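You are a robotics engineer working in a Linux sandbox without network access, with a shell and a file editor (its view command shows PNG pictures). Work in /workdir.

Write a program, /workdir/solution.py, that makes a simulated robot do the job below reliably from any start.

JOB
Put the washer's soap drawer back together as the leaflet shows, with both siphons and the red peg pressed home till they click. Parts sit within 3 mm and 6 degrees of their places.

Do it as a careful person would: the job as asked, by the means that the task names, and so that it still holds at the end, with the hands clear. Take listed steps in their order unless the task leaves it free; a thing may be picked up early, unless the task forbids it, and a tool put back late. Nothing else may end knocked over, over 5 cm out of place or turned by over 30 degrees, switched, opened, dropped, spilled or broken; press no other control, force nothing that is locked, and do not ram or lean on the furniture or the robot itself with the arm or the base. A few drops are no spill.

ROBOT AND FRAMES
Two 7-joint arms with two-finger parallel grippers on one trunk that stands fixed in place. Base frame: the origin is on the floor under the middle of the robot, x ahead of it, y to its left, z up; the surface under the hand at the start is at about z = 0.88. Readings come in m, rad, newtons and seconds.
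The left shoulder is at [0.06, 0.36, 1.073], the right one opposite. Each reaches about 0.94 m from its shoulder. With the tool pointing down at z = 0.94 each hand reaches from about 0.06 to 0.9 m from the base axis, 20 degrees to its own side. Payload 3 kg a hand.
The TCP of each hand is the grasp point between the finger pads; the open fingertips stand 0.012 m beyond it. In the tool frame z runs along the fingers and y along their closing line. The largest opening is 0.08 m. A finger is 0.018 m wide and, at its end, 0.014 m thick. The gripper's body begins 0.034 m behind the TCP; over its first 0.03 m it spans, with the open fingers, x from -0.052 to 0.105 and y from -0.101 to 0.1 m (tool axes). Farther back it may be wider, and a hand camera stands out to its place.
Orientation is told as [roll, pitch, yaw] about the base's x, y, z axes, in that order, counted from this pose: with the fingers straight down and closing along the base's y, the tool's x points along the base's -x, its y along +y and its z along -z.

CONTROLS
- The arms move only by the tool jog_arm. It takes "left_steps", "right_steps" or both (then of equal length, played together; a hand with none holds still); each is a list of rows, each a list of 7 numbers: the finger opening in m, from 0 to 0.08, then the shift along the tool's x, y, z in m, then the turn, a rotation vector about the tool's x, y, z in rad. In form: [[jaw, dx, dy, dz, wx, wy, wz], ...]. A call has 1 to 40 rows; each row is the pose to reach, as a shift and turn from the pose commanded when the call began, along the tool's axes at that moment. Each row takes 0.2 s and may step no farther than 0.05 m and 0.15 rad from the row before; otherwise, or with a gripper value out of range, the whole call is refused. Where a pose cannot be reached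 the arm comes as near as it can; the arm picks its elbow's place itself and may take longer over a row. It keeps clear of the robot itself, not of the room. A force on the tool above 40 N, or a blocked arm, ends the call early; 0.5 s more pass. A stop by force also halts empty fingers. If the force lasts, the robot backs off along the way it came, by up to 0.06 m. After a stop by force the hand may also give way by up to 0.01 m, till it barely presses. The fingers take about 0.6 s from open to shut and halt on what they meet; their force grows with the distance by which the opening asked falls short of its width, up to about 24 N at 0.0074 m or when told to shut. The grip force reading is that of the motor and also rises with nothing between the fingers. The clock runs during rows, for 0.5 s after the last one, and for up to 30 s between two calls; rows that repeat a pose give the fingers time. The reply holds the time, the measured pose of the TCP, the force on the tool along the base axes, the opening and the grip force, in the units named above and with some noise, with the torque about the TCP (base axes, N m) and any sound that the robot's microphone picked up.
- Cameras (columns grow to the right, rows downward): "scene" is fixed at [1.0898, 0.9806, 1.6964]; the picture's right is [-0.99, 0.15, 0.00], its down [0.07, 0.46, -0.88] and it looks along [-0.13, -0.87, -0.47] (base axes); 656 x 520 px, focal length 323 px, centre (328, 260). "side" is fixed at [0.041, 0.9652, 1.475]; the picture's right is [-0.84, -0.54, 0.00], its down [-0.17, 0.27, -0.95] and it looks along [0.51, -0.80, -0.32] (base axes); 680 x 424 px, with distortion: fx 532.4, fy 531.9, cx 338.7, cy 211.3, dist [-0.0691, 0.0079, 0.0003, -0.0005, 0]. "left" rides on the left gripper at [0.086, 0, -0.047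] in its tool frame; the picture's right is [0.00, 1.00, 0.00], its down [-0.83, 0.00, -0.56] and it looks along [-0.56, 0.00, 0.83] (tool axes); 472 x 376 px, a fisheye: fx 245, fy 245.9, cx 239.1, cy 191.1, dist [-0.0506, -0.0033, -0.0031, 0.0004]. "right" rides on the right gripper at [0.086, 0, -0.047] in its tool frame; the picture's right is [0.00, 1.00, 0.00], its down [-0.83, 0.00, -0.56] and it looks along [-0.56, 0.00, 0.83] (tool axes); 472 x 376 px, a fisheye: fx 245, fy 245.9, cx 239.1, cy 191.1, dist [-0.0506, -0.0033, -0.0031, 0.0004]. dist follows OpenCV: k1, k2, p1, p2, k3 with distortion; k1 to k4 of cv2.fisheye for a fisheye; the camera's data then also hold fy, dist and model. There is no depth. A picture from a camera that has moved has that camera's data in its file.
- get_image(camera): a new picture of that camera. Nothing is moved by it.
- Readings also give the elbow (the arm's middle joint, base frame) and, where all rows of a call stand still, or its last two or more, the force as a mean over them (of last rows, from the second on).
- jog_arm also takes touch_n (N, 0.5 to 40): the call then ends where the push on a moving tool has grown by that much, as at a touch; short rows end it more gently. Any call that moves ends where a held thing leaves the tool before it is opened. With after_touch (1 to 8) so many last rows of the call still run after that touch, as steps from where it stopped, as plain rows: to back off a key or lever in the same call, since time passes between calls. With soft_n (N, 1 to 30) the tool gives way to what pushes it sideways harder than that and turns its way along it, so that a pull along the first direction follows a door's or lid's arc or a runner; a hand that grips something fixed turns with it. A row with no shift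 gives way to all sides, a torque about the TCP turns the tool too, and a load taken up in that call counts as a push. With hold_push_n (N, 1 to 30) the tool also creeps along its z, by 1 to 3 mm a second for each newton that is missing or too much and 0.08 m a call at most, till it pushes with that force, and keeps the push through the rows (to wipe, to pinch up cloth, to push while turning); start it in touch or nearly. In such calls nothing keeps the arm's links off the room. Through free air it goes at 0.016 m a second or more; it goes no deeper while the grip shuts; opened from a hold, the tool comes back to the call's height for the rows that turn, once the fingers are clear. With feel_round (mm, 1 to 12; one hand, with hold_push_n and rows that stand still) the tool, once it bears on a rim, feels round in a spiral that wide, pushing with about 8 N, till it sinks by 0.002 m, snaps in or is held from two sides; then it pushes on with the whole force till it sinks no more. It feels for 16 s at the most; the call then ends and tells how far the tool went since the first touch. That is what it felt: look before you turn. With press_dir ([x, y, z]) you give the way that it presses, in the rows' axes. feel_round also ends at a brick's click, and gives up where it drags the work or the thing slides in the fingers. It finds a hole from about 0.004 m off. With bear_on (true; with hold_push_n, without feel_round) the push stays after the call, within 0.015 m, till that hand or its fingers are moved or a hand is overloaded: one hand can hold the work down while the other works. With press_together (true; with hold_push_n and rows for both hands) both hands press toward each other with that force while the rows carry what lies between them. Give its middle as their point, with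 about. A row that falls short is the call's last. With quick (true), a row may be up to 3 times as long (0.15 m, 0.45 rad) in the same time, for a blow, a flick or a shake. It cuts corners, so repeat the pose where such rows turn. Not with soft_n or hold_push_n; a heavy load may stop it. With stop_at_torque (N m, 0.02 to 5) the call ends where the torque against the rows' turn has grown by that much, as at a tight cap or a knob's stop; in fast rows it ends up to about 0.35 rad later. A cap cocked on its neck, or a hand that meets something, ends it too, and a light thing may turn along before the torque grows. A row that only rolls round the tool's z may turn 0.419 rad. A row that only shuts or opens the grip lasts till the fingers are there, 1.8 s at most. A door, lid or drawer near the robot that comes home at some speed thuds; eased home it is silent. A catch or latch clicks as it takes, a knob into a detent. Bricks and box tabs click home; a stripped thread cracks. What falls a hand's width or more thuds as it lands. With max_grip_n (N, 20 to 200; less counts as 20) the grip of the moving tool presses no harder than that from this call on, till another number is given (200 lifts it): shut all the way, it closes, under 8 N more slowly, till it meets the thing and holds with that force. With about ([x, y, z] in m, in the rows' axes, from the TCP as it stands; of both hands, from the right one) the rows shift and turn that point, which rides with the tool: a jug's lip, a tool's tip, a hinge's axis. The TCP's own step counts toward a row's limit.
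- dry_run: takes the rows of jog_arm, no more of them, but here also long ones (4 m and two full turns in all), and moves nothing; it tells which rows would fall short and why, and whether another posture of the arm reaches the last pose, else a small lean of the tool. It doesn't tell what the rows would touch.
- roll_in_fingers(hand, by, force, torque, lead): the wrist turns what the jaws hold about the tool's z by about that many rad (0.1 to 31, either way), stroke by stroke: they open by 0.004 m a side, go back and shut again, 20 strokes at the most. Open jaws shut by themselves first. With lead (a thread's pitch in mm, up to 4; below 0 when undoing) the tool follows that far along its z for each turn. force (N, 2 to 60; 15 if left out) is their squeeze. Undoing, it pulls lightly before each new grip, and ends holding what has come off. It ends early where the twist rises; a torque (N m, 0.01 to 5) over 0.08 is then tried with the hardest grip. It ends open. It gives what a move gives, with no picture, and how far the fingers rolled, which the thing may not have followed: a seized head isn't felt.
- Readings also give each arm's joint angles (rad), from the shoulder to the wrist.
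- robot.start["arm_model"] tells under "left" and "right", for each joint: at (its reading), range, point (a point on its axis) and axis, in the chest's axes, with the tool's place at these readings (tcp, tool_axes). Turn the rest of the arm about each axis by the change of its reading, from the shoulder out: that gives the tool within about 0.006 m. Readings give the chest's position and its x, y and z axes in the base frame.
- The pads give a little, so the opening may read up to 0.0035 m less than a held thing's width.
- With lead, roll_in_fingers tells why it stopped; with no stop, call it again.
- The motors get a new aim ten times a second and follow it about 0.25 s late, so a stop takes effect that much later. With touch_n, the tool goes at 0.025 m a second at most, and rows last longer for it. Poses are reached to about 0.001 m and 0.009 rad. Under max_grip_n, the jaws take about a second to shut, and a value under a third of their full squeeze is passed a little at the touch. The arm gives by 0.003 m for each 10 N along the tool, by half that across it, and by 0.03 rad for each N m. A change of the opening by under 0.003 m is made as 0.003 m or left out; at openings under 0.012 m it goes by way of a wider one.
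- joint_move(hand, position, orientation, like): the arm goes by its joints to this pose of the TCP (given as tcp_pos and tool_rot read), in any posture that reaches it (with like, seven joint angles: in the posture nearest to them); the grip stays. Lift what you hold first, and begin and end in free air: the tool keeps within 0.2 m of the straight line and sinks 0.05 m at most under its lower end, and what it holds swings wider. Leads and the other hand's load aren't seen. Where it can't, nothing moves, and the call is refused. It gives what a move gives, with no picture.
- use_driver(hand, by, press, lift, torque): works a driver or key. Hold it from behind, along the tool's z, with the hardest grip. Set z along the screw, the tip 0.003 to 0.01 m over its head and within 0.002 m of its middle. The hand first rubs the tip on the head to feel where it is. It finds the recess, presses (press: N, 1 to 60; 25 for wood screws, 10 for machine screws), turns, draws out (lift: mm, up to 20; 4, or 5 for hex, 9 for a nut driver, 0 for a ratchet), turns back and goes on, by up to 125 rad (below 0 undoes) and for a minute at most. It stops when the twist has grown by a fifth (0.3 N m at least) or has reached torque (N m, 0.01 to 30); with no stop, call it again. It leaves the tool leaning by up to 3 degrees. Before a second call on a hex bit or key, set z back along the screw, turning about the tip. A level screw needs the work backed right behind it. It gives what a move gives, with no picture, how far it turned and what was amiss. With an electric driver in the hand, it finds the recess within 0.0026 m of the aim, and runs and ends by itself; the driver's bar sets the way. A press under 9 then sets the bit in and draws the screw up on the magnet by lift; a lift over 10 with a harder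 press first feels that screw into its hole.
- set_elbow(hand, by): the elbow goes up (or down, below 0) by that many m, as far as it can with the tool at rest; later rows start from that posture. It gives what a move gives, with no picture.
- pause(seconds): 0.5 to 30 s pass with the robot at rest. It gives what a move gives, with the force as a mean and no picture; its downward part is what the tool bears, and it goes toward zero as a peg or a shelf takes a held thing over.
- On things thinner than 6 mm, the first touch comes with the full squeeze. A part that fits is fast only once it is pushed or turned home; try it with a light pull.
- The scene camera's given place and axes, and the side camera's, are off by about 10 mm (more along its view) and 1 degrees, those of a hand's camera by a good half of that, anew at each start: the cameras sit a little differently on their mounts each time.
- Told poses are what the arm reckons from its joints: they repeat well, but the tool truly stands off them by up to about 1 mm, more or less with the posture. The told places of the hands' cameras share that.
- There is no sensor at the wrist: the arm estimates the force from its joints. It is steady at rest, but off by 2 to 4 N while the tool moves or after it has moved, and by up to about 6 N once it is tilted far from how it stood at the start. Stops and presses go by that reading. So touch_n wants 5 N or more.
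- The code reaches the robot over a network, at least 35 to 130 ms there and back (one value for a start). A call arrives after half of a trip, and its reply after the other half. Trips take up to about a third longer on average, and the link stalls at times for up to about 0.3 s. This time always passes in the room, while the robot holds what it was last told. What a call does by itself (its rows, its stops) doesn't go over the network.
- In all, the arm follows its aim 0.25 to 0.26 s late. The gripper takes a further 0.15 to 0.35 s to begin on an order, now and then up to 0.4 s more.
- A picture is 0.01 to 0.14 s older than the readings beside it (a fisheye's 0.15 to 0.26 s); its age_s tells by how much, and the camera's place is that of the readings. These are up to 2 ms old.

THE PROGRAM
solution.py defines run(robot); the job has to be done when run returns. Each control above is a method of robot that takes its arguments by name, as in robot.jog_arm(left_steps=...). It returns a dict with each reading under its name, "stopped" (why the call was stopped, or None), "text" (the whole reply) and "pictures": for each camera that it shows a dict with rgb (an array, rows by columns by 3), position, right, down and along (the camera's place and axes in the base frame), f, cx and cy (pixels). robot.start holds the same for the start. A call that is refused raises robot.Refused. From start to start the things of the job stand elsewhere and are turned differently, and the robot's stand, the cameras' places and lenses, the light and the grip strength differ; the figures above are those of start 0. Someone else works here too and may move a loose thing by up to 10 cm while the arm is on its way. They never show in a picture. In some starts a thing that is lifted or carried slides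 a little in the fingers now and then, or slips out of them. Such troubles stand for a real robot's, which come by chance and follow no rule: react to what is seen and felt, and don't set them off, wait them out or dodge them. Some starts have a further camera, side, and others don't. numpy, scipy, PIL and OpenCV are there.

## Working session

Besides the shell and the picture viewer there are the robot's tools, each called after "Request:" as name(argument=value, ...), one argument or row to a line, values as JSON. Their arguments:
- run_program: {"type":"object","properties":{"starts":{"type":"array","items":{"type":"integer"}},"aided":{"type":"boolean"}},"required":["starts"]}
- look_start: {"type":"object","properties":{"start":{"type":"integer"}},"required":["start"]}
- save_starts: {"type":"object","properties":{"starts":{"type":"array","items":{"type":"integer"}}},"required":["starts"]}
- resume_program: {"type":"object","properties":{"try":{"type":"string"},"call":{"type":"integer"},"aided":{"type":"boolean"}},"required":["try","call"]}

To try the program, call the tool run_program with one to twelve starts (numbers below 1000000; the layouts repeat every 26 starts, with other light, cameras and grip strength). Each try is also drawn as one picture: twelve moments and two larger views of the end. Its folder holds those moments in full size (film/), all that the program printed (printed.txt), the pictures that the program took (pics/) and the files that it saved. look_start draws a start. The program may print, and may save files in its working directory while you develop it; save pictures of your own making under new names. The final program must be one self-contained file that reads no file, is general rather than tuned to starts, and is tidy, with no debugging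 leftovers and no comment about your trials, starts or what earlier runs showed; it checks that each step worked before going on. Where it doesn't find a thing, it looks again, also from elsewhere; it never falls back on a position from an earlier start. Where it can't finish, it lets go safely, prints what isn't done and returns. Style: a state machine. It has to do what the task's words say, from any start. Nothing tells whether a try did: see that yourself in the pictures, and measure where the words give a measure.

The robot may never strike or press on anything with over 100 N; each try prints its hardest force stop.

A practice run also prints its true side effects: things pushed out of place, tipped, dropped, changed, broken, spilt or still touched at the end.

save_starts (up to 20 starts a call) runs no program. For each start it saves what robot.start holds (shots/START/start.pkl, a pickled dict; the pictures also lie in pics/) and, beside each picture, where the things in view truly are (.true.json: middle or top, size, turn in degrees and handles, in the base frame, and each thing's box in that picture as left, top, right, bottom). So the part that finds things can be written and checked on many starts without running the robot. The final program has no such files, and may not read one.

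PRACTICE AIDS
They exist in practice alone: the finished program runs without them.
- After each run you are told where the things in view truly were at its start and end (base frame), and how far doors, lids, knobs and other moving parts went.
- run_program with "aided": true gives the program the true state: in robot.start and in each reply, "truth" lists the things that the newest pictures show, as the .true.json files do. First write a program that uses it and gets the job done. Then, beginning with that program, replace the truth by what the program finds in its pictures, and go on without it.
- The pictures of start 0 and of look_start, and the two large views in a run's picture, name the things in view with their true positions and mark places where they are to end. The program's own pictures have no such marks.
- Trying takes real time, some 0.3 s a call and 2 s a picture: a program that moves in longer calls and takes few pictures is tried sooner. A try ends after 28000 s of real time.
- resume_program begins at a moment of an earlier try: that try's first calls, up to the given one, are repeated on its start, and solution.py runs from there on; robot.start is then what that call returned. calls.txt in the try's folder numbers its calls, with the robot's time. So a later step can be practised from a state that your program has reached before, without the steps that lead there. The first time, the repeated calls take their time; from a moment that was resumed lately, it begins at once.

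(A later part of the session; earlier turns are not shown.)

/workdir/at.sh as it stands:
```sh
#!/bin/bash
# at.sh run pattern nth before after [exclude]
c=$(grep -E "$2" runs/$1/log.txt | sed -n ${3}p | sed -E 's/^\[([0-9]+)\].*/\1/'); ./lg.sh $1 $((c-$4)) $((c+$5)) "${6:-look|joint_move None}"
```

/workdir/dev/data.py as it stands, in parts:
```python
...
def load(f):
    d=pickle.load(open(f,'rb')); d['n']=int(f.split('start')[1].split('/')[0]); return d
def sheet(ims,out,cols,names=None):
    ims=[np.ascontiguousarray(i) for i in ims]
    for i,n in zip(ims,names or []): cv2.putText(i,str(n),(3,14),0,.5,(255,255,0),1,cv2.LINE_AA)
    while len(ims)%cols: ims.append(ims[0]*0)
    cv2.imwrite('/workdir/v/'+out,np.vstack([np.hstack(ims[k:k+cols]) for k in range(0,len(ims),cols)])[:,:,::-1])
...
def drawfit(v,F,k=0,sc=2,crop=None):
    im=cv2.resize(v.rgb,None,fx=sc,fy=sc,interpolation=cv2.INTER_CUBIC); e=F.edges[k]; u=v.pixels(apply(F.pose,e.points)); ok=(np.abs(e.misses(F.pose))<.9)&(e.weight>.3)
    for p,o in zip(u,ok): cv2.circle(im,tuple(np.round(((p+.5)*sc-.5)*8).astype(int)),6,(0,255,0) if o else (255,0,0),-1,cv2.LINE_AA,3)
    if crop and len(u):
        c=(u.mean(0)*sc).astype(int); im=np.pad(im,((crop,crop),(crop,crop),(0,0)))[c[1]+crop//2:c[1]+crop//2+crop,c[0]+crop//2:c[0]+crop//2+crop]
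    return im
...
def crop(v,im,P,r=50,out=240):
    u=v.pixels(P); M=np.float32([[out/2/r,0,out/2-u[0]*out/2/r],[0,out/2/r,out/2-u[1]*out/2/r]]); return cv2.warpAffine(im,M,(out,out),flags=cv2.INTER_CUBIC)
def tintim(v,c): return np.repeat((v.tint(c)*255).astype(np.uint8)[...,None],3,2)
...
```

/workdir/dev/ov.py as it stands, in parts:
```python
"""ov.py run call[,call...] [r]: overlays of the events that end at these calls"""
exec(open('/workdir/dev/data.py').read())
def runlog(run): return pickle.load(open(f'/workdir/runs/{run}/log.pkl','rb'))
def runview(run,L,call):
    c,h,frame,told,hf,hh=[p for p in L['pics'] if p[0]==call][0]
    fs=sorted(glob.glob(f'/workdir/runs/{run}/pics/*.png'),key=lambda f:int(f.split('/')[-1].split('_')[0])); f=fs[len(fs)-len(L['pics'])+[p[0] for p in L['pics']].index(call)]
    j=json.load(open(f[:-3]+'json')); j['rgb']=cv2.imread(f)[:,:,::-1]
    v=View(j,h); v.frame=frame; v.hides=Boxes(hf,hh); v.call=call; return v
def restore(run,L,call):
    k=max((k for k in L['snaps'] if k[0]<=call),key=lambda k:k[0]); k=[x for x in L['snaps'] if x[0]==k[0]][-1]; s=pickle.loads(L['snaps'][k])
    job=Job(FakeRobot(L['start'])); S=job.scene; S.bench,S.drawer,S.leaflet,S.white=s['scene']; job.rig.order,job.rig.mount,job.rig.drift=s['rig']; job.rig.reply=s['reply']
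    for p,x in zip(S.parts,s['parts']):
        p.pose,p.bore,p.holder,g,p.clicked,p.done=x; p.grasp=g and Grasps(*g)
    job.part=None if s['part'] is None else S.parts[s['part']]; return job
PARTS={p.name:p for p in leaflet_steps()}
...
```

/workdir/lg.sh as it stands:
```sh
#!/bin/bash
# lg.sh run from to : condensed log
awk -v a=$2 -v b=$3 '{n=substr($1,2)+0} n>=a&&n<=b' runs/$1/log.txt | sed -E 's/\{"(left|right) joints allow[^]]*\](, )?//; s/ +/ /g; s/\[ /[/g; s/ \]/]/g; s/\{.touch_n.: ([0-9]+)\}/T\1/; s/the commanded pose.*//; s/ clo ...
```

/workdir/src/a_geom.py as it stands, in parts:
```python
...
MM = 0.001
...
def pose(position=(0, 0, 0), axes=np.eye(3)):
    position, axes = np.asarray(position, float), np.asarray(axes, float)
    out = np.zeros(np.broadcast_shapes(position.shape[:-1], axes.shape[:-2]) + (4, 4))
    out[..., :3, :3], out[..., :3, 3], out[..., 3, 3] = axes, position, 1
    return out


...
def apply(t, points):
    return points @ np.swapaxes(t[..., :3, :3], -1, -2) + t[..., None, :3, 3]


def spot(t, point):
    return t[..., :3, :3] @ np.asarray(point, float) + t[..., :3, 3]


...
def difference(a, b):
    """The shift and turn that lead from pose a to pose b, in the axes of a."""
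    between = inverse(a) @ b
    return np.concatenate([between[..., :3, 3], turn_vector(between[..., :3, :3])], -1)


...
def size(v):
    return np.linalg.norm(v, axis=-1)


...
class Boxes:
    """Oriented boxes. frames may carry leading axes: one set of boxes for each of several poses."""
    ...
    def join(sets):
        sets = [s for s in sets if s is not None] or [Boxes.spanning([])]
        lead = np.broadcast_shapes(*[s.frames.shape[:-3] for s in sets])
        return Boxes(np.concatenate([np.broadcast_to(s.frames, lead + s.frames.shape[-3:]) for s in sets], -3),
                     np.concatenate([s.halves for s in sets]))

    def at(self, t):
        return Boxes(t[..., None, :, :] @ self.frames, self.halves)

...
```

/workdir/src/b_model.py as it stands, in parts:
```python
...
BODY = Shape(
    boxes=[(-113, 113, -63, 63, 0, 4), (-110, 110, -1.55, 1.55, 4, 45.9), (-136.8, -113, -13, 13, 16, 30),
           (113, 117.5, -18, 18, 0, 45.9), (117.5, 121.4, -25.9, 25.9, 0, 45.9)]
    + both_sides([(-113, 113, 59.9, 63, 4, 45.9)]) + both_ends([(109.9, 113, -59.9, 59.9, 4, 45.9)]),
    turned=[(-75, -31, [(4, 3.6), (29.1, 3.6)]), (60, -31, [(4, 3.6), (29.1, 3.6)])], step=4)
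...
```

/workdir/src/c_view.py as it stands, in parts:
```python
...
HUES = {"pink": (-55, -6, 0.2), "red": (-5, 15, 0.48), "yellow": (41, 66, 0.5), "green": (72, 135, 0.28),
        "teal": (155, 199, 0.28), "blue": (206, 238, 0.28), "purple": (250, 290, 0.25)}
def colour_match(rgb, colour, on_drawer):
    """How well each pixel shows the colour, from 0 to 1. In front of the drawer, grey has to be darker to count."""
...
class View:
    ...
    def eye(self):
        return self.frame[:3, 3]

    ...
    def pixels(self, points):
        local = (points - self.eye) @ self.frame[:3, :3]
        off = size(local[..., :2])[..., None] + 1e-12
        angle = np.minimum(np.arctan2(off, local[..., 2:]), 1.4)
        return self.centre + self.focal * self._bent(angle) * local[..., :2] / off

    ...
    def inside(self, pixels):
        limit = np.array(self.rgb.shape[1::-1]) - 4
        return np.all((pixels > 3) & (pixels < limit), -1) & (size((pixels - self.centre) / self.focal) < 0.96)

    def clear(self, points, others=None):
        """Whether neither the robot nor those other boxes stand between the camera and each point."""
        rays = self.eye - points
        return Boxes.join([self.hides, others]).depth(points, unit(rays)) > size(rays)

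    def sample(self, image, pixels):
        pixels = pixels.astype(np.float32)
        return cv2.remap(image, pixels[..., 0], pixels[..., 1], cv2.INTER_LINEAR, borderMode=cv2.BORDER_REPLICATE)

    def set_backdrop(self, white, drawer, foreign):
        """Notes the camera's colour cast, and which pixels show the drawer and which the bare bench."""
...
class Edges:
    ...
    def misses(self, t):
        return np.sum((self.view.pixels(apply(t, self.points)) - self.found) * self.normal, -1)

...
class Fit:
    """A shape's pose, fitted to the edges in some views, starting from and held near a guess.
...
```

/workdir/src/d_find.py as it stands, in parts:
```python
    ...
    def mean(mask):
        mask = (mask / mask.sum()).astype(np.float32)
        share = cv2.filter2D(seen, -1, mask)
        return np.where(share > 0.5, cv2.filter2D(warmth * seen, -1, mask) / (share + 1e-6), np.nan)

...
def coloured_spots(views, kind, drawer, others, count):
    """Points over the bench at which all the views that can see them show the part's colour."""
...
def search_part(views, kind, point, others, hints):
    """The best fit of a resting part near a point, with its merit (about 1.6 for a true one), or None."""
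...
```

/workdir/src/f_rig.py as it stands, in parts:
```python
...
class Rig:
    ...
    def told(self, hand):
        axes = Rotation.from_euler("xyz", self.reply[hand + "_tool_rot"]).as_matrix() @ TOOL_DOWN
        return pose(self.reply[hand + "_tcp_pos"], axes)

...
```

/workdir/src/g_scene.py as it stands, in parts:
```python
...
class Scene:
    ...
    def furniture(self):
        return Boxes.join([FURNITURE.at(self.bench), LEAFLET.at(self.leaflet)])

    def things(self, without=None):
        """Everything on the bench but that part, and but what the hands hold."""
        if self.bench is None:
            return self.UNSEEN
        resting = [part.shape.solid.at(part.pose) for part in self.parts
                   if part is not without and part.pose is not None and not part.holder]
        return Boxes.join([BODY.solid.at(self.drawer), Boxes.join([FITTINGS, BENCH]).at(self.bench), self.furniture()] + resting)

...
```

```bash
cd /workdir && ./lg.sh 018_start12 80 275 "joint_move None" | grep -E "_plans|max_grip|left the tool|heard" | grep -vE "watch|place_plans 0" | cut -c1-130 | head -40; python dev/ov.py 018_start12 p126,p224,p270,p280,p284; grep -n "left the tool" runs/018_start12/log.txt | cut -c1-300
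```

```text
[80] pick_plans 44 r c10.6 lean1 w39 at[9 0 19.5] t21
[83] jog r 1 [59.3 0 0 0] {'max_grip_n': 26} F [-0.3 -0.7 0.7] w58.9 g0 z411.0 
[87] jog r 1 [55 0 0 0] {'max_grip_n': 26} F [0.1 0.2 1.2] w54.9 g0 z75.1 
[96] jog r 1 [0 0 0 0] {'max_grip_n': 26} F [0.3 0.2 1.2] w38.7 g26 z19.5 
[102] jog l 1 [31 0 0 0] {'max_grip_n': 26} F [0.2 1.5 0.5] w30.7 g0 z411.0 
[120] jog l 1 [0 0 0 0] {'max_grip_n': 26} F [2.8 -1.2 -1.3] w18.0 g26 z140.0 
[122] jog r 1 [47 0 0 0] {'max_grip_n': 26} F [-1.9 1.5 3.2] w46.5 g0 z134.1 
[129] jog r 1 [31 0 0 0] {'max_grip_n': 26} F [0.5 -0.2 0.8] w30.7 g0 z410.6 
[131] joint_move stopped (left hand): the held thing left the tool; 
[131] SETBACK the left arm did not get through: stopped (left hand): the held thing left the tool; 
[132] jog l 1 [30 0 0 0] {'max_grip_n': 26} F [0.7 -1.3 -1.4] w30.1 g0 z152.1 
[134] jog l 1 [80 0 0 0] {'max_grip_n': 26} F [0.7 -1.2 -1.6] w80.0 g0 z152.0 
[150] pick_plans 556 l c5.2 lean1 w19 at[9 0 7] t7
[151] jog l 1 [35 0 0 0] {'max_grip_n': 26} F [-1.2 -0.3 -0.4] w35.7 g0 z64.5 
[162] jog l 1 [0 0 0 0] {'max_grip_n': 26} F [-0.2 -0.2 -0.6] w18.0 g26 z10.5 
[218] jog r 1 [0 0 0 0] {'max_grip_n': 26} F [-2.9 1.9 4.3] w18.3 g26 z184.8 
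[220] jog l 1 [27 0 0 0] {'max_grip_n': 26} F [1.3 0.6 -2.1] w27.0 g0 z172.3 
[225] place_plans 13 r c0.4 lean15 w19 at[0.9 0.3 34.6] t0
[227] joint_move stopped (right hand): the held thing left the tool; 
[227] SETBACK the right arm did not get through: stopped (right hand): the held thing left the tool; 
[228] jog r 1 [30 0 0 0] {'max_grip_n': 26} F [-0.2 -1 2] w30.1 g0 z152.2 
[232] jog l 1 [80 0 0 0] {'max_grip_n': 26} F [-0.6 -0.3 -1.6] w79.7 g0 z411.0 
[243] jog r 1 [80 0 0 0] {'max_grip_n': 26} F [0.5 -0.8 0.7] w79.7 g0 z411.0 
[251] pick_plans 592 l c5.0 lean3 w19 at[6 0 7] t6
[254] jog l 1 [35 0 0 0] {'max_grip_n': 26} F [-0.1 -1.8 1.4] w34.7 g0 z410.8 
[265] jog l 1 [0 0 0 0] {'max_grip_n': 26} F [0.2 1.1 0.5] w17.7 g26 z9.3 
[271] jog r 1 [31 0 0 0] {'max_grip_n': 26} F [1.8 -1.2 2.3] w30.7 g0 z410.7 
[273] joint_move stopped (left hand): the held thing left the tool; 
[273] SETBACK the left arm did not get through: stopped (left hand): the held thing left the tool; 
[274] jog l 1 [30 0 0 0] {'max_grip_n': 26} F [-0.1 1.9 -0.8] w30.1 g0 z67.8 
70:[131]    joint_move stopped (left hand): the held thing left the tool; the commanded pose is now the measured one {'heard': 'thud', 'stopped (left hand)': 'the held thing left the tool; the commanded pose is now the measured one'}
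71:[131] SETBACK the left arm did not get through: stopped (left hand): the held thing left the tool; the commanded pose is now the measured one
146:[227]    joint_move stopped (right hand): the held thing left the tool; the commanded pose is now the measured one {'heard': 'thud', 'stopped (right hand)': 'the held thing left the tool; the commanded pose is now the measured one'}
147:[227] SETBACK the right arm did not get through: stopped (right hand): the held thing left the tool; the commanded pose is now the measured one
181:[273]    joint_move stopped (left hand): the held thing left the tool; the commanded pose is now the measured one {'heard': 'thud', 'stopped (left hand)': 'the held thing left the tool; the commanded pose is now the measured one'}
182:[273] SETBACK the left arm did not get through: stopped (left hand): the held thing left the tool; the commanded pose is now the measured oneTraceback (most recent call last):
  File "/workdir/dev/ov.py", line 25, in <module>
    v=runview(run,L,int(call[1:])); ims.append(cv2.resize(v.rgb[:,48:424],(300,300))); names.append(call); continue
  File "/workdir/dev/ov.py", line 5, in runview
    c,h,frame,told,hf,hh=[p for p in L['pics'] if p[0]==call][0]
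                         ~~~~~~~~~~~~~~~~~~~~~~~~~~~~~~~~~~~~^^^
IndexError: list index out of range
```

View /workdir/v/a.png

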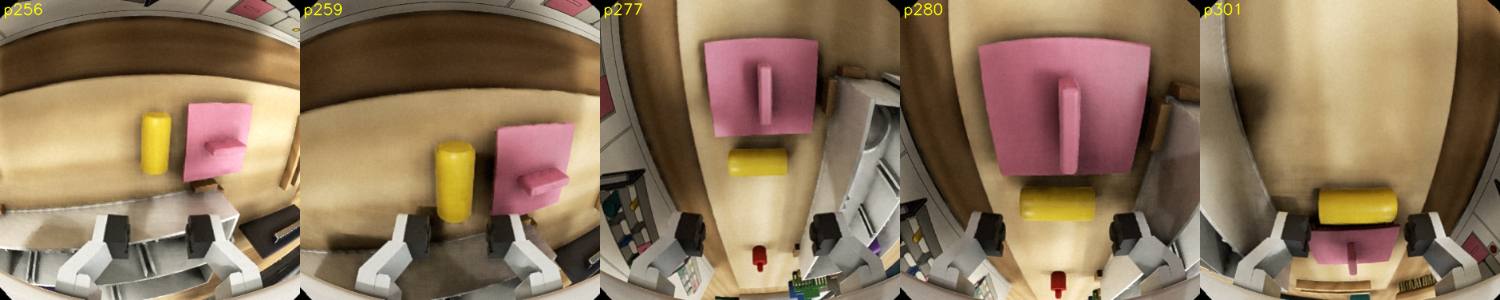

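```bash
cd /workdir && ./lg.sh 018_start12 274 380 | grep look | awk '{printf "%s%s ",$1,$3}'; echo; cat > dev/t_s.py <<'EOF'
"""t_s.py run call partIndex x y z: crops round a true place in the views of a search, and a new search"""
exec(open('/workdir/dev/ov.py').read().split("if __name__")[0])
run,call,idx=sys.argv[1],int(sys.argv[2]),int(sys.argv[3]); P=np.array(list(map(float,sys.argv[4:7]))); L=runlog(run); job=restore(run,L,call); S=job.scene; part=S.parts[idx]
e=[e for e in L['ev'] if e['call']==call and e['name']==part.name][0]
V=[runview(run,L,c) for c,h,f in e['views']]
for v in V: v.set_backdrop(S.white[v.hand],S.drawer,S.furniture())
S.views=V; ims=[];names=[]
for v in V:
    if v.inside(v.pixels(P)): ims+=[crop(v,v.rgb,P,45,150),crop(v,tintim(v,part.kind.colour),P,45,150)]; names+=[f'{v.call} {size(v.eye-P):.2f}','']
print(len(V),names); sheet(ims,'a.png',min(10,len(ims)),names)
others=S.things(part); print('spots',coloured_spots(V,part.kind,S.bench,others,4))
fit,m=search_part(V,part.kind,P,others,[]); print(m,fit and (fit.support,fit.count,spot(fit.pose,part.shape.middle),fit.pose[:3,2]))
EOF
python dev/t_s.py 018_start12 376 0 0.38 0.06 0.9
```

```text
[281]l [284]l [287]l [291]l [294]l [303]r [308]r [312]r [315]r [319]r [322]r [325]r [329]r [333]r [336]r [342]l [346]l [351]r [356]r [362]l [366]l [372]r [376]r 
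21 ['291 0.49', '', '294 0.40', '', '303 0.62', '', '315 0.44', '', '322 0.47', '', '325 0.31', '', '329 0.22', '', '342 0.32', '', '346 0.37', '', '366 0.52', '', '376 0.72', '']
spots [array([0.38, 0.06, 0.92]), array([0.4 , 0.05, 0.93])]
0.9113697999492711 (np.float64(0.4950166112956811), 301, array([0.38, 0.07, 0.9 ]), array([ 0.07,  0.25, -0.97]))
```

View /workdir/v/a.png

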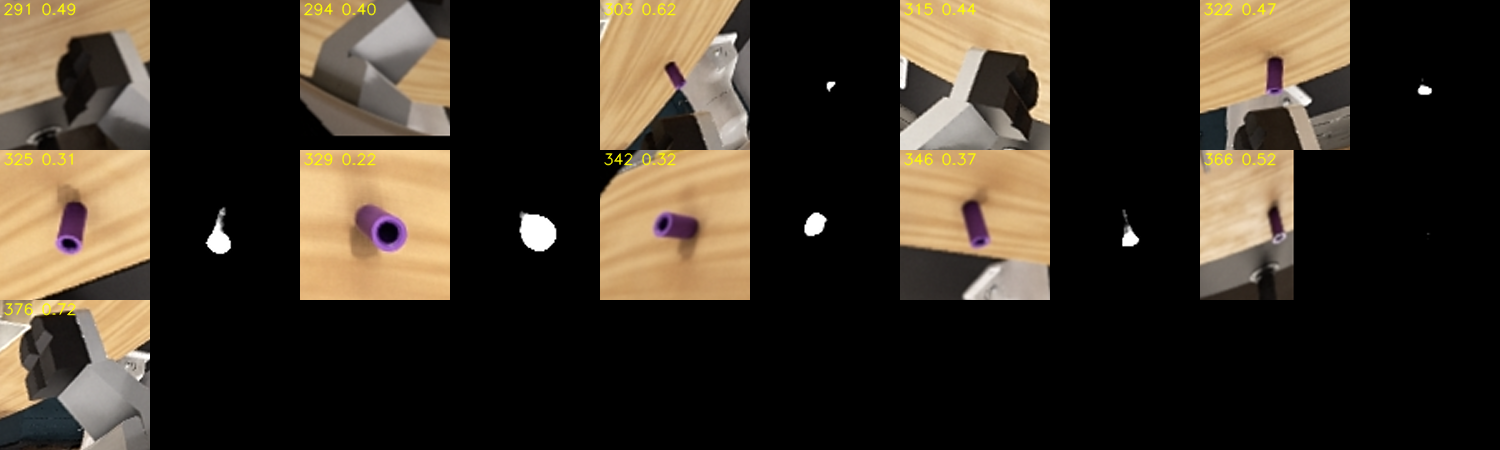

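```bash
cd /workdir && cat > dev/t_hue.py <<'EOF'
exec(open('/workdir/dev/ov.py').read().split("if __name__")[0])
import collections
D=collections.defaultdict(list)
for run in sorted(os.path.basename(os.path.dirname(f)) for f in glob.glob('/workdir/runs/01[38]_*/log.pkl')):
    L=runlog(run); white=pickle.loads(list(L['snaps'].values())[-1])['scene'][3]
    for e in L['ev']:
        part=PARTS[e['name']]
        if e['pose'] is None or part.kind.colour not in HUES or e['kind'] not in('search','confirm','hold') or len(e['views'])>2: continue
        for c,h,fr in e['views']:
            v=runview(run,L,c); P=apply(e['pose'],part.shape.middle+0.75*(part.shape.filling-part.shape.middle)); u=v.pixels(P); ok=v.inside(u)&v.clear(P)
            if ok.sum()>20: D[part.kind.colour].append((run,c,v.sample(v.smooth,u[ok][None])[0]/np.float32(white[h])))
pickle.dump(dict(D),open('/workdir/dev/hues.pkl','wb'))
EOF
python dev/t_hue.py; cat > dev/t_hue2.py <<'EOF'
exec(open('/workdir/dev/data.py').read())
D=pickle.load(open('/workdir/dev/hues.pkl','rb')); im=np.full((500,1440,3),255,np.uint8)
C=dict(purple=(140,0,200),yellow=(210,180,0),green=(0,150,0),blue=(0,0,255),teal=(0,150,150),pink=(255,100,180),red=(255,0,0))
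for c,rows in D.items():
    sh=np.array([colour_match(np.float32(r[2][None]),c,None).mean() for r in rows]); print(c,len(rows),'share pct 2,10,50',np.percentile(sh,[2,10,50]))
    A=np.float32(np.concatenate([r[2] for r in rows])); A=np.random.default_rng(0).permutation(A)[:7000]; H=cv2.cvtColor(A[None]/np.float32(255),cv2.COLOR_RGB2HSV)[0]
    for h,s,v in H:
        x=int(((h-180)%360)*4); im[int(249-s*249),x%1440]=C[c]; im[int(499-min(v,1)*249),x%1440]=C[c]
for h in range(0,360,20): cv2.putText(im,str(h),(((h-180)%360)*4,260),0,.4,(0,0,0)); im[245:252,((h-180)%360)*4]=0
cv2.imwrite('/workdir/v/a.png',im[:,:,::-1])
EOF
python dev/t_hue2.py
```

```text
purple 257 share pct 2,10,50 [0.02 0.4  0.99]
yellow 268 share pct 2,10,50 [0.11 0.64 0.99]
green 102 share pct 2,10,50 [0.15 0.28 0.99]
blue 111 share pct 2,10,50 [0.79 0.93 1.  ]
teal 259 share pct 2,10,50 [0.36 0.54 0.95]
pink 116 share pct 2,10,50 [0.73 0.93 1.  ]
red 193 share pct 2,10,50 [0.86 0.92 1.  ]
```

View /workdir/v/a.png

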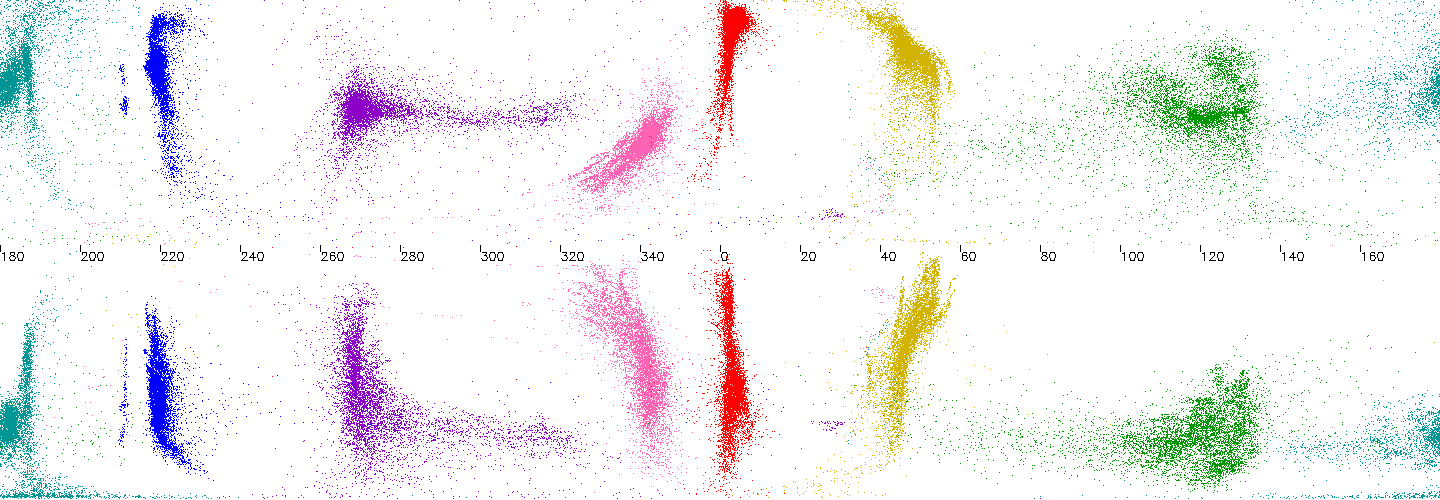

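```bash
cd /workdir && cat > dev/t_top.py <<'EOF'
exec(open('/workdir/dev/ov.py').read().split("if __name__")[0])
ims=[]
for run in sys.argv[1:]:
    L=runlog(run); B=pickle.loads(list(L['snaps'].values())[-1])['scene'][0]
    x,y=np.meshgrid(np.arange(-900,900,2.5),np.arange(500,-600,-2.5)); P=apply(B,np.stack([x,y,0*x-9],-1)*MM); S=[]
    for p in L['pics'][::2][:70]:
        v=runview(run,L,p[0])
        if v.eye[2]<1.08: continue
        u=v.pixels(P); im=v.sample(v.rgb,u).astype(np.float16); ok=v.inside(u)[::4,::4]&v.clear(P[::4,::4].reshape(-1,3)).reshape(P[::4,::4].shape[:2]); im[cv2.resize(np.uint8(ok),x.shape[::-1])==0]=np.nan; S.append(im)
    im=np.nan_to_num(np.nanmedian(np.array(S[:36]),0)).astype(np.uint8)
    for yy in range(-500,500,100): cv2.putText(im,str(yy),(0,int((500-yy)/2.5)+4),0,.35,(255,0,0)); im[int((500-yy)/2.5),::6]=(255,0,0)
    for xx in range(-800,900,200): cv2.putText(im,str(xx),(int((xx+900)/2.5)-10,10),0,.35,(255,0,0)); im[::6,int((xx+900)/2.5)]=(255,0,0)
    ims.append(im); print(run,B[:2,3])
sheet(ims,'a.png',2)
EOF
python dev/t_top.py 018_start12 018_start4 018_start14 018_start24 2>&1 | grep -v -i warn
```

```text
  im=np.nan_to_num(np.nanmedian(np.array(S[:36]),0)).astype(np.uint8)
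018_start12 [ 0.66 -0.05]
018_start4 [ 0.71 -0.05]
018_start14 [ 0.6  -0.15]
018_start24 [ 0.7 -0.1]
```

View /workdir/v/a.png

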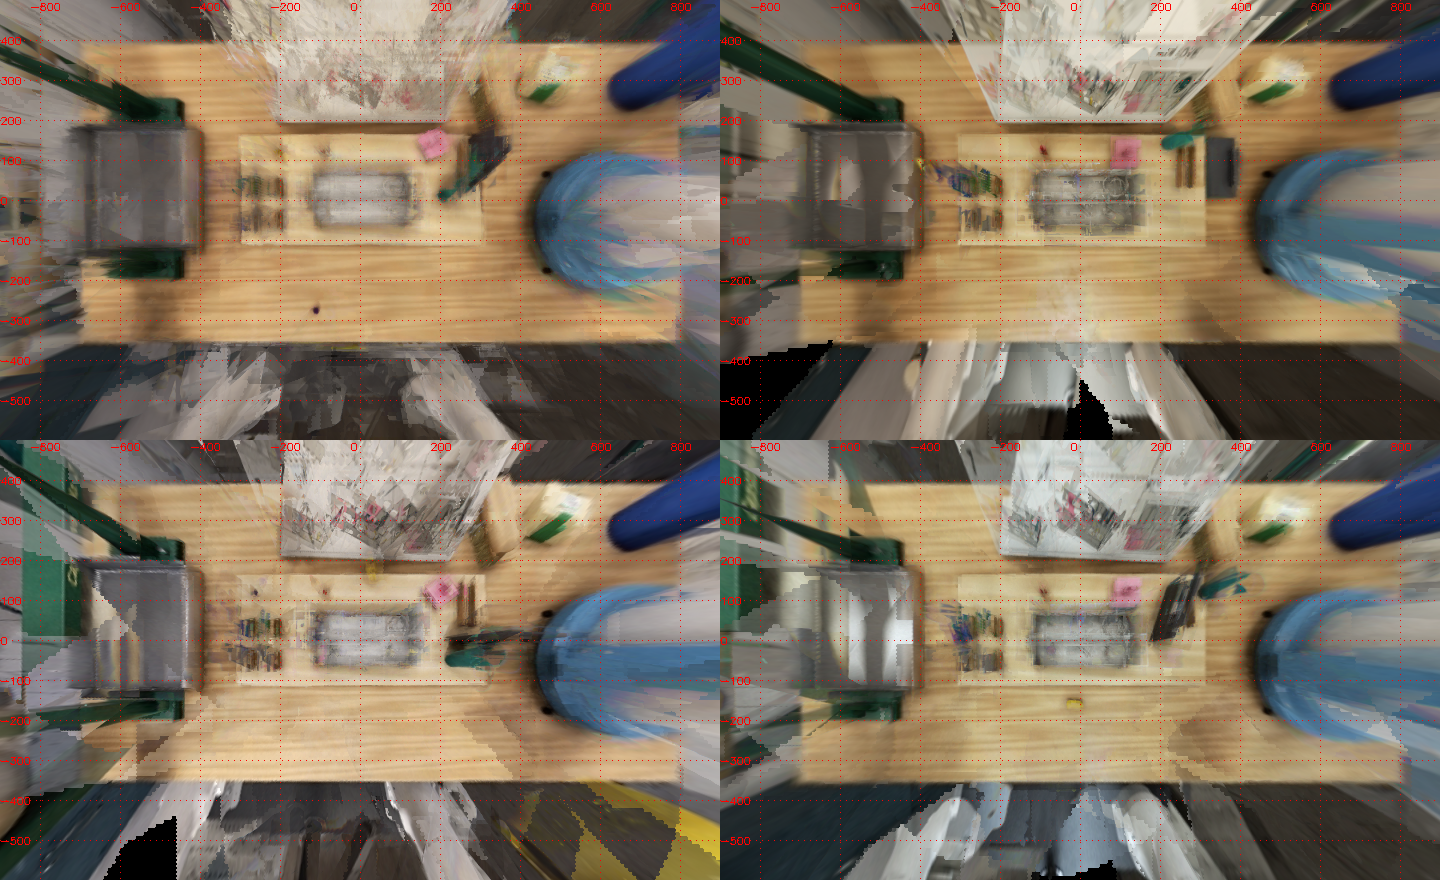

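```bash
cd /workdir && for s in 11 14 18 20; do echo == $s; ./at.sh 018_start$s "STATE release drawer front" 1 3 130 "joint_move None|look|_plans|STATE (recover|choose)|max_grip" | cut -c1-135 | head -22; done; echo == 4;  ./at.sh 018_start4 "STATE release softener cover" 1 3 60 "joint_move None|look|_plans|STATE (recover|choose)|max_grip" | cut -c1-135 | head -16
```

```text
== 11
[794] jog r 1 [0 -0.1 0 2.4] T8 F [-0.2 0.1 0.7] w6.4 g38 z116.5 
[795] jog r 1 [0 0.3 0.1 2.4] T8 F [-0.5 -0.1 1.3] w6.4 g38 z113.8 
[796] jog r 1 [0 0.1 0 1.2] T8 F [0.9 -0.1 0.1] w6.4 g37 z113.0 
[797] jog r 33 [0 -0.3 0.1 49.4] T8 F [0.3 0.8 3.3] w6.4 g39 z65.4 
[797] STATE release drawer front
[800] jog r 14 [31 -0.1 0.1 -54.9] F [0.8 0.1 -1.2] w31.2 g0 z117.6 
[801] jog r 1 [31 -0.7 -0.1 -2.8] F [0.6 0.3 -0.3] w31.2 g0 z120.7 
[801] STATE verify drawer front
[813] seatfit drawer front merit 1.57 [-3.7 0.8 -1.7] [0.3 0.5 0.4] proud inf
[813] seated False err [1.5 0.4 -2] tilt 1/0
[821] seatfit drawer front merit 1.44 [-4.7 0.6 -1.2] [0.1 0.9 0.3] proud inf
[821] seated False err [1.5 0.6 -1.6] tilt 1/0
[821] SETBACK it does not sit in its place
[821] STATE inspect drawer front
[828] search drawer front merit 1.21 bore 0 err [1.4 0.4 0.1] tilt 1/0 t1
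[828] STATE pick drawer front
[834] confirm True [-0.1 -0.3 -0.3] [-0.5 0.8 -0.2] bore 0 err [1.3 0.1 -0.4] tilt 1/0
[835] jog r 8 [23 -0.9 -0.8 36.9] T8 F [0.3 0 0.5] w23.2 g0 z85.4 
[837] confirm True [-1.8 1.8 -1.5] [3.3 2.2 0.2] bore 0 err [1.3 0.7 -2.1] tilt 5/0
[838] jog r 5 [23 3.5 -1.4 4.4] T8 F [0.5 0.5 -0.3] w23.2 g0 z80.9 
[839] jog r 8 [23 -0.5 0.3 16] T8 F [-0.3 -0.3 2.7] w23.2 g0 z66.5 
[840] jog r 1 [23 0.3 0.1 1.4] T8 F [-2.5 -1.7 4.6] w23.2 g0 z66.6 
== 14
[787] jog r 2 [0 0.6 -0.7 2.7] T8 F [0.7 2 0.2] w6.5 g32 z115.0 
[788] jog r 1 [0 -1.1 0.2 0.8] T8 F [0.5 0.3 0.2] w6.5 g32 z114.4 
[789] jog r 33 [0 0.5 0.6 49.2] T8 F [0.6 1 1.9] w6.5 g32 z113.3 TOUCH@5; 
[790] jog r 3 [0 0 0 0] {'hold_push_n': 8, 'feel_round': 3.0} F [2.4 2.3 3.3] w6.5 g32 z67.4 stopped in row 3 (right hand): it sank and
[790] STATE release drawer front
[793] jog r 14 [23 0 0 -55] F [0.5 3.8 2.2] w23.5 g0 z122.3 
[793] STATE verify drawer front
[804] seatfit drawer front merit 1.67 [-3.7 0.9 -1.5] [0.3 0.6 -0.1] proud inf
[804] seated False err [0.1 1.6 -1.8] tilt 1/0
[811] seatfit drawer front merit 1.56 [-4.2 0.6 -1.2] [0.2 0.8 -0.2] proud inf
[811] seated False err [-0.2 1.8 -1.6] tilt 1/0
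[811] SETBACK it does not sit in its place
[811] STATE inspect drawer front
[817] search drawer front merit 1.01 bore 0 err [-0.2 1.7 -0] tilt 1/0 t2
[817] STATE pick drawer front
[822] confirm True [0 0.4 0.1] [0.1 0.1 0] bore 0 err [0.2 1.6 0.1] tilt 1/0
[823] jog r 8 [23 -0.2 -0.6 36.6] T8 F [0.9 2.1 1.1] w22.7 g0 z85.5 
[825] confirm True [0.3 1.2 0.2] [0.2 -0.3 0] bore 0 err [1.3 1.5 0.3] tilt 1/0
[826] jog r 2 [23 -1.1 0.4 2] T8 F [0 1.9 0.4] w22.7 g0 z83.3 
[827] jog r 8 [23 0.6 -0.2 15.6] T8 F [0.5 2.6 1.8] w22.7 g0 z68.0 
[830] jog r 6 [0 -0.3 0.3 -16] T20 F [-0.1 3.2 -0.4] w6.3 g35 z83.7 
[831] jog r 6 [0 -0.7 0.7 -44] F [0.7 1 1.8] w6.3 g35 z128.0 
== 18
[780] jog r 1 [0 0.2 0.5 1.5] T8 F [-1.2 -1.5 1.5] w6.5 g36 z116.6 
[781] jog r 1 [0 0.5 -0.3 1.5] T8 F [0 -1.8 0.5] w6.5 g36 z115.4 
[782] jog r 33 [0 0.1 0.3 49.4] T8 F [-1 -2.2 1.2] w6.5 g36 z112.5 TOUCH@6; 
[783] jog r 3 [0 0 0 0] {'hold_push_n': 8, 'feel_round': 3.0} F [-1.2 -2.7 1.4] w6.5 g36 z66.9 stopped in row 3 (right hand): it sank a
[783] STATE release drawer front
[786] jog r 14 [19 0 0 -55] F [-1.7 -1.9 -2.3] w19.4 g0 z122.0 
[786] STATE verify drawer front
[796] seatfit drawer front merit 1.55 [-4.6 1.3 -1.2] [0.2 1.6 0.5] proud inf
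[796] seated False err [-0.5 1.6 -1.5] tilt 2/0
[803] seatfit drawer front merit 1.48 [-5.3 1.4 -1] [0.3 1.7 0.6] proud inf
[803] seated False err [-0.4 1.7 -1.3] tilt 2/0
[803] SETBACK it does not sit in its place
[803] STATE inspect drawer front
[810] search drawer front merit 0.51 bore 0 none t2
[810] STATE survey drawer front
[848] search drawer front merit 1.34 bore 0 err [-0.5 -0.1 0.4] tilt 1/0 t2
[848] STATE inspect drawer front
[854] search drawer front merit 1.37 bore 0 err [-0.5 0 -0.1] tilt 1/0 t2
[854] STATE verify drawer front
[860] seatfit drawer front merit 1.40 [-4.1 2 -0.7] [0.5 1 0.1] proud inf
[860] seated False err [-0.2 0.1 -1] tilt 1/0
[868] seatfit drawer front merit 1.41 [-4.7 1.9 -0.4] [0.5 1.4 0] proud inf
== 20
[780] jog r 2 [0 -0.7 -0.2 2.6] T8 F [1.1 -1.3 0.4] w6.3 g40 z120.4 
[781] jog r 1 [0 -0.5 -0.2 1.9] T8 F [1 -1.7 -0.6] w6.3 g39 z117.9 
[782] jog r 1 [0 -0.1 -0.4 1] T8 F [0.5 -1.2 0] w6.3 g39 z117.8 
[783] jog r 34 [0 -13.9 0.7 47.9] T8 F [2.6 -1.2 5.4] w6.3 g40 z70.1 
[783] STATE release drawer front
[786] jog r 14 [31 0.1 0.1 -55.2] F [-0.4 -0.6 -0.5] w31.4 g0 z120.4 
[787] jog r 1 [31 0.9 -0.3 -2.5] F [1.3 -1.2 -0.6] w31.4 g0 z123.0 
[787] STATE verify drawer front
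[797] seatfit drawer front merit 1.50 [-5.6 0.3 -1.3] [0.1 1.8 0.1] proud inf
[797] seated False err [-0.7 0.7 -1.7] tilt 2/0
[804] seatfit drawer front merit 1.49 [-6.3 0.3 -0.8] [0.3 1.8 0.3] proud inf
[804] seated False err [-0.7 0.8 -1.3] tilt 2/0
[804] SETBACK it does not sit in its place
[804] STATE inspect drawer front
[812] search drawer front merit 0.58 bore 0 none t2
[812] STATE survey drawer front
[853] search drawer front merit 1.13 bore 0 err [-0.2 -1.1 -0.2] tilt 0/0 t4
[853] STATE inspect drawer front
[860] search drawer front merit 1.21 bore 0 err [-0.1 -0.5 -0.3] tilt 1/0 t5
[860] STATE verify drawer front
[868] seatfit drawer front merit 1.41 [-3.1 -0.7 0] [0.1 1.4 0] proud -0.1
[868] seated True err [-1.4 -0.4 -0.4] tilt 1/0
== 4
[674] jog r 8 [0 0.8 1 10.9] T8 F [-0.9 -1 2.2] w58.8 g26 z58.9 TOUCH@8; 
[675] jog r 3 [0 0 0 0] {'hold_push_n': 8, 'feel_round': 3.0} F [6.9 1.2 6.9] w58.8 g26 z57.6 {'the right tool went since the first tou
[676] jog r 3 [0 0.1 0.1 3.9] T8 F [4.5 -0.1 12.3] w58.8 g26 z57.3 
[677] jog r 3 [0 0.2 0.1 3.6] T8 F [2 -1.9 17.2] w58.8 g26 z56.7 
[677] STATE release softener cover
[680] jog r 14 [68 -0.1 -0.4 -54.2] F [-0.8 0.1 0.2] w67.8 g0 z99.3 
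[681] jog r 4 [68 2.5 1 -12.5] F [-0.8 0.8 -0.4] w67.8 g0 z111.6 
[681] STATE verify softener cover
[692] seatfit softener cover merit 1.65 [8.1 0.5 -0.3] [-0.1 -0.7 -1.1] proud inf
[692] seated False err [0.8 0.8 -0.4] tilt 1/0
[699] seatfit softener cover merit 1.62 [8.2 0.3 -0] [0.3 -0.8 -1] proud inf
[699] seated False err [0.5 0.8 -0.1] tilt 1/0
[699] SETBACK it does not sit in its place
[699] STATE inspect softener cover
[705] search softener cover merit 1.79 bore 0 err [0.2 0.5 -0.2] tilt 1/0 t1
[705] STATE pick softener cover
```

```bash
cd /workdir && ./lg.sh 018_start11 780 822 "joint_move None|jog|_plans" | cut -c1-135; ./lg.sh 018_start11 930 993 "joint_move None|jog|_plans" | cut -c1-135 | head -24; python dev/ov.py 018_start11 813,821 70
```

```text
[781] STATE insert drawer front
[786] look r n347 s0.84 drift [0.9 0.7 0.1] dr [-0.6 0.7 0.2]
[788] look l n171 s0.91 drift [-0.4 -0.1 0.4] dr [-0.6 0.7 0.2]
[788] hold merit 1.34 2 shift [-1.2 -0.6 -1.4] [0.1 0.2 0.3] bore 0 err [0.2 0.5 -0.1] tilt 0/0
[791] look r n308 s0.90 drift [0.4 0.4 0.3] dr [-0.4 0.9 0.2]
[793] look l n171 s0.90 drift [-1 0.1 1.4] dr [-0.4 0.9 0.2]
[793] hold merit 1.42 2 shift [0.6 -0.3 -0.5] [0 -0.1 0] bore 0 err [0.6 0 0.2] tilt 0/0
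[797] STATE release drawer front
[801] STATE verify drawer front
[809] look r n294 s0.94 drift [-0.3 0.4 -0.1] dr [1.7 1.3 0.1]
[813] look r n202 s0.84 drift [1.4 0.2 0.1] dr [1.7 1.3 0.1]
[813] seatfit drawer front merit 1.57 [-3.7 0.8 -1.7] [0.3 0.5 0.4] proud inf
[813] seated False err [1.5 0.4 -2] tilt 1/0
[817] look r n286 s0.87 drift [-0.9 0 0.1] dr [2.2 1.4 0.1]
[821] look r n220 s0.88 drift [0.8 0 0.5] dr [2.2 1.4 0.1]
[821] seatfit drawer front merit 1.44 [-4.7 0.6 -1.2] [0.1 0.9 0.3] proud inf
[821] seated False err [1.5 0.6 -1.6] tilt 1/0
[821] SETBACK it does not sit in its place
[821] STATE recover drawer front
[821] STATE choose drawer front
[821] STATE inspect drawer front
[930] STATE release drawer front
[934] STATE verify drawer front
[941] look r n282 s0.94 drift [-0.6 0.3 -0.1] dr [2.6 1.4 0.2]
[945] look r n251 s0.88 drift [0.2 0.2 0.3] dr [2.4 1.2 0.2]
[945] seatfit drawer front merit 1.56 [-4.6 -0.3 -0.5] [0.3 1.1 0.3] proud inf
[945] seated False err [-0.5 0.3 -0.9] tilt 1/0
[949] look r n287 s0.95 drift [-0.4 1 0.4] dr [2.9 1.3 0.2]
[953] look r n201 s0.77 drift [-0.2 0.5 0.5] dr [2.9 1.3 0.2]
[953] seatfit drawer front merit 1.54 [-5.3 -0.5 -0.3] [0 1.3 0.2] proud inf
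[953] seated False err [-0.5 0.4 -0.7] tilt 1/0
[953] SETBACK it does not sit in its place
[953] STATE recover drawer front
[953] STATE choose drawer front
[953] STATE inspect drawer front
[956] look r n361 s0.89 drift [0.2 0.3 0.3] dr [2.9 1.3 0.2]
[960] look r n383 s0.83 drift [-0.2 1.2 -1.6] dr [-0.6 0.8 0.2]
[960] search drawer front merit 1.13 bore 0 err [-363 190.9 -7.9] tilt 6/0 t2
[964] look r n0 s0.00 drift [0 0 0] dr [-0.6 0.8 0.2]
[967] look r n475 s0.72 drift [0.6 -1.2 1.4] dr [-0.4 0.5 0]
[967] search drawer front merit 1.09 bore 0 err [-0.9 0 -1] tilt 0/0 t4
[971] look r n349 s0.94 drift [-0.5 1 -0.1] dr [-0.5 0.8 0.1]
[974] look r n351 s0.82 drift [0.5 -0.1 -1.3] dr [-0.6 1 0.1]
[974] search drawer front merit 1.19 bore 0 err [-1 -0.3 -0.3] tilt 0/0 t5
[974] STATE verify drawer front
```

View /workdir/v/a.png

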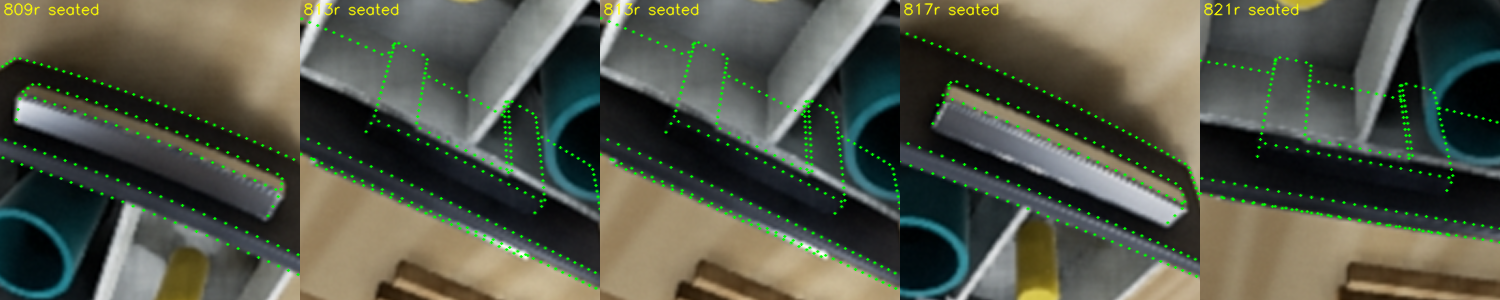

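```bash
cd /workdir && cat > dev/t_reg.py <<'EOF'
exec(open('/workdir/dev/ov.py').read().split("if __name__")[0])
ims=[]
for a in sys.argv[1:]:
    run,call=a.split(':'); call=int(call); L=runlog(run); job=restore(run,L,call); S=job.scene; v=runview(run,L,call); v.frame=v.told@job.rig.mount[v.hand]
    loads=[p.shape.solid.at(p.pose) for p in S.parts if p.pose is not None]; O=Boxes.join(loads+[S.furniture()])
    for name,sp,play,re in (('free',[MM]*3+[.003]*3,S.DRAWER_PLAY,(3,2,1.5)),('tight',[.5*MM]*3+[.002]*3,np.zeros(6),(1.5,1.5))):
        f=Fit([v],BODY,S.drawer,sp,v.frame,re,S.drawer,play,others=O); e=f.edges[0]; ok=(np.abs(e.misses(f.pose))<.9)&(e.weight>.3); al=np.abs(BODY.along[e.index]).argmax(1)
        print(a,name,difference(S.drawer,f.pose)*(1e3,1e3,1e3,57,57,57),f.count,round(f.support,2),'agree by axis',[(int(ok[al==k].sum()),int((al==k).sum())) for k in range(3)])
        if name=='free' or len(sys.argv)<4: ims.append(cv2.resize(drawfit(v,f,0,2),(708,564),interpolation=cv2.INTER_AREA))
sheet(ims[:2],'a.png',2)
EOF
python dev/t_reg.py 018_start11:809 018_start20:793 018_start18:792 2>&1 | tail -8;  ./lg.sh 018_start20 783 805 | grep look; ./lg.sh 018_start18 779 805 | grep look
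```

```text
018_start11:809 free [ 2.63  0.52 -0.4  -0.14 -0.13 -0.18] 294 0.94 agree by axis [(265, 278), (10, 16), (0, 0)]
018_start11:809 tight [ 0.15  0.51 -0.25 -0.05 -0.03 -0.12] 295 0.92 agree by axis [(266, 280), (4, 15), (0, 0)]
Traceback (most recent call last):
  File "/workdir/dev/t_reg.py", line 4, in <module>
    run,call=a.split(':'); call=int(call); L=runlog(run); job=restore(run,L,call); S=job.scene; v=runview(run,L,call); v.frame=v.told@job.rig.mount[v.hand]
                                                                                                  ~~~~~~~^^^^^^^^^^^^
  File "<string>", line 5, in runview
IndexError: list index out of range
[794] look r n287 s0.90 drift [-0.2 0.2 0.6] dr [3 0.1 -0.1]
[797] look r n236 s0.89 drift [0 -0.9 -0.6] dr [3 0.1 -0.1]
[800] look r n292 s0.86 drift [-0.9 0.5 0.6] dr [3.6 0.2 -0.1]
[804] look r n243 s0.90 drift [0 -0.7 0.2] dr [3.6 0.2 -0.1]
[793] look r n289 s0.94 drift [0 0.2 0.4] dr [1.4 0.6 -0.1]
[796] look r n218 s0.89 drift [0.3 -0.5 -0.8] dr [1.4 0.6 -0.1]
[799] look r n285 s0.95 drift [-0.9 0.4 0.7] dr [1.9 0.7 -0.1]
[803] look r n182 s0.86 drift [0.1 -0.2 0.1] dr [1.9 0.7 -0.1]
```

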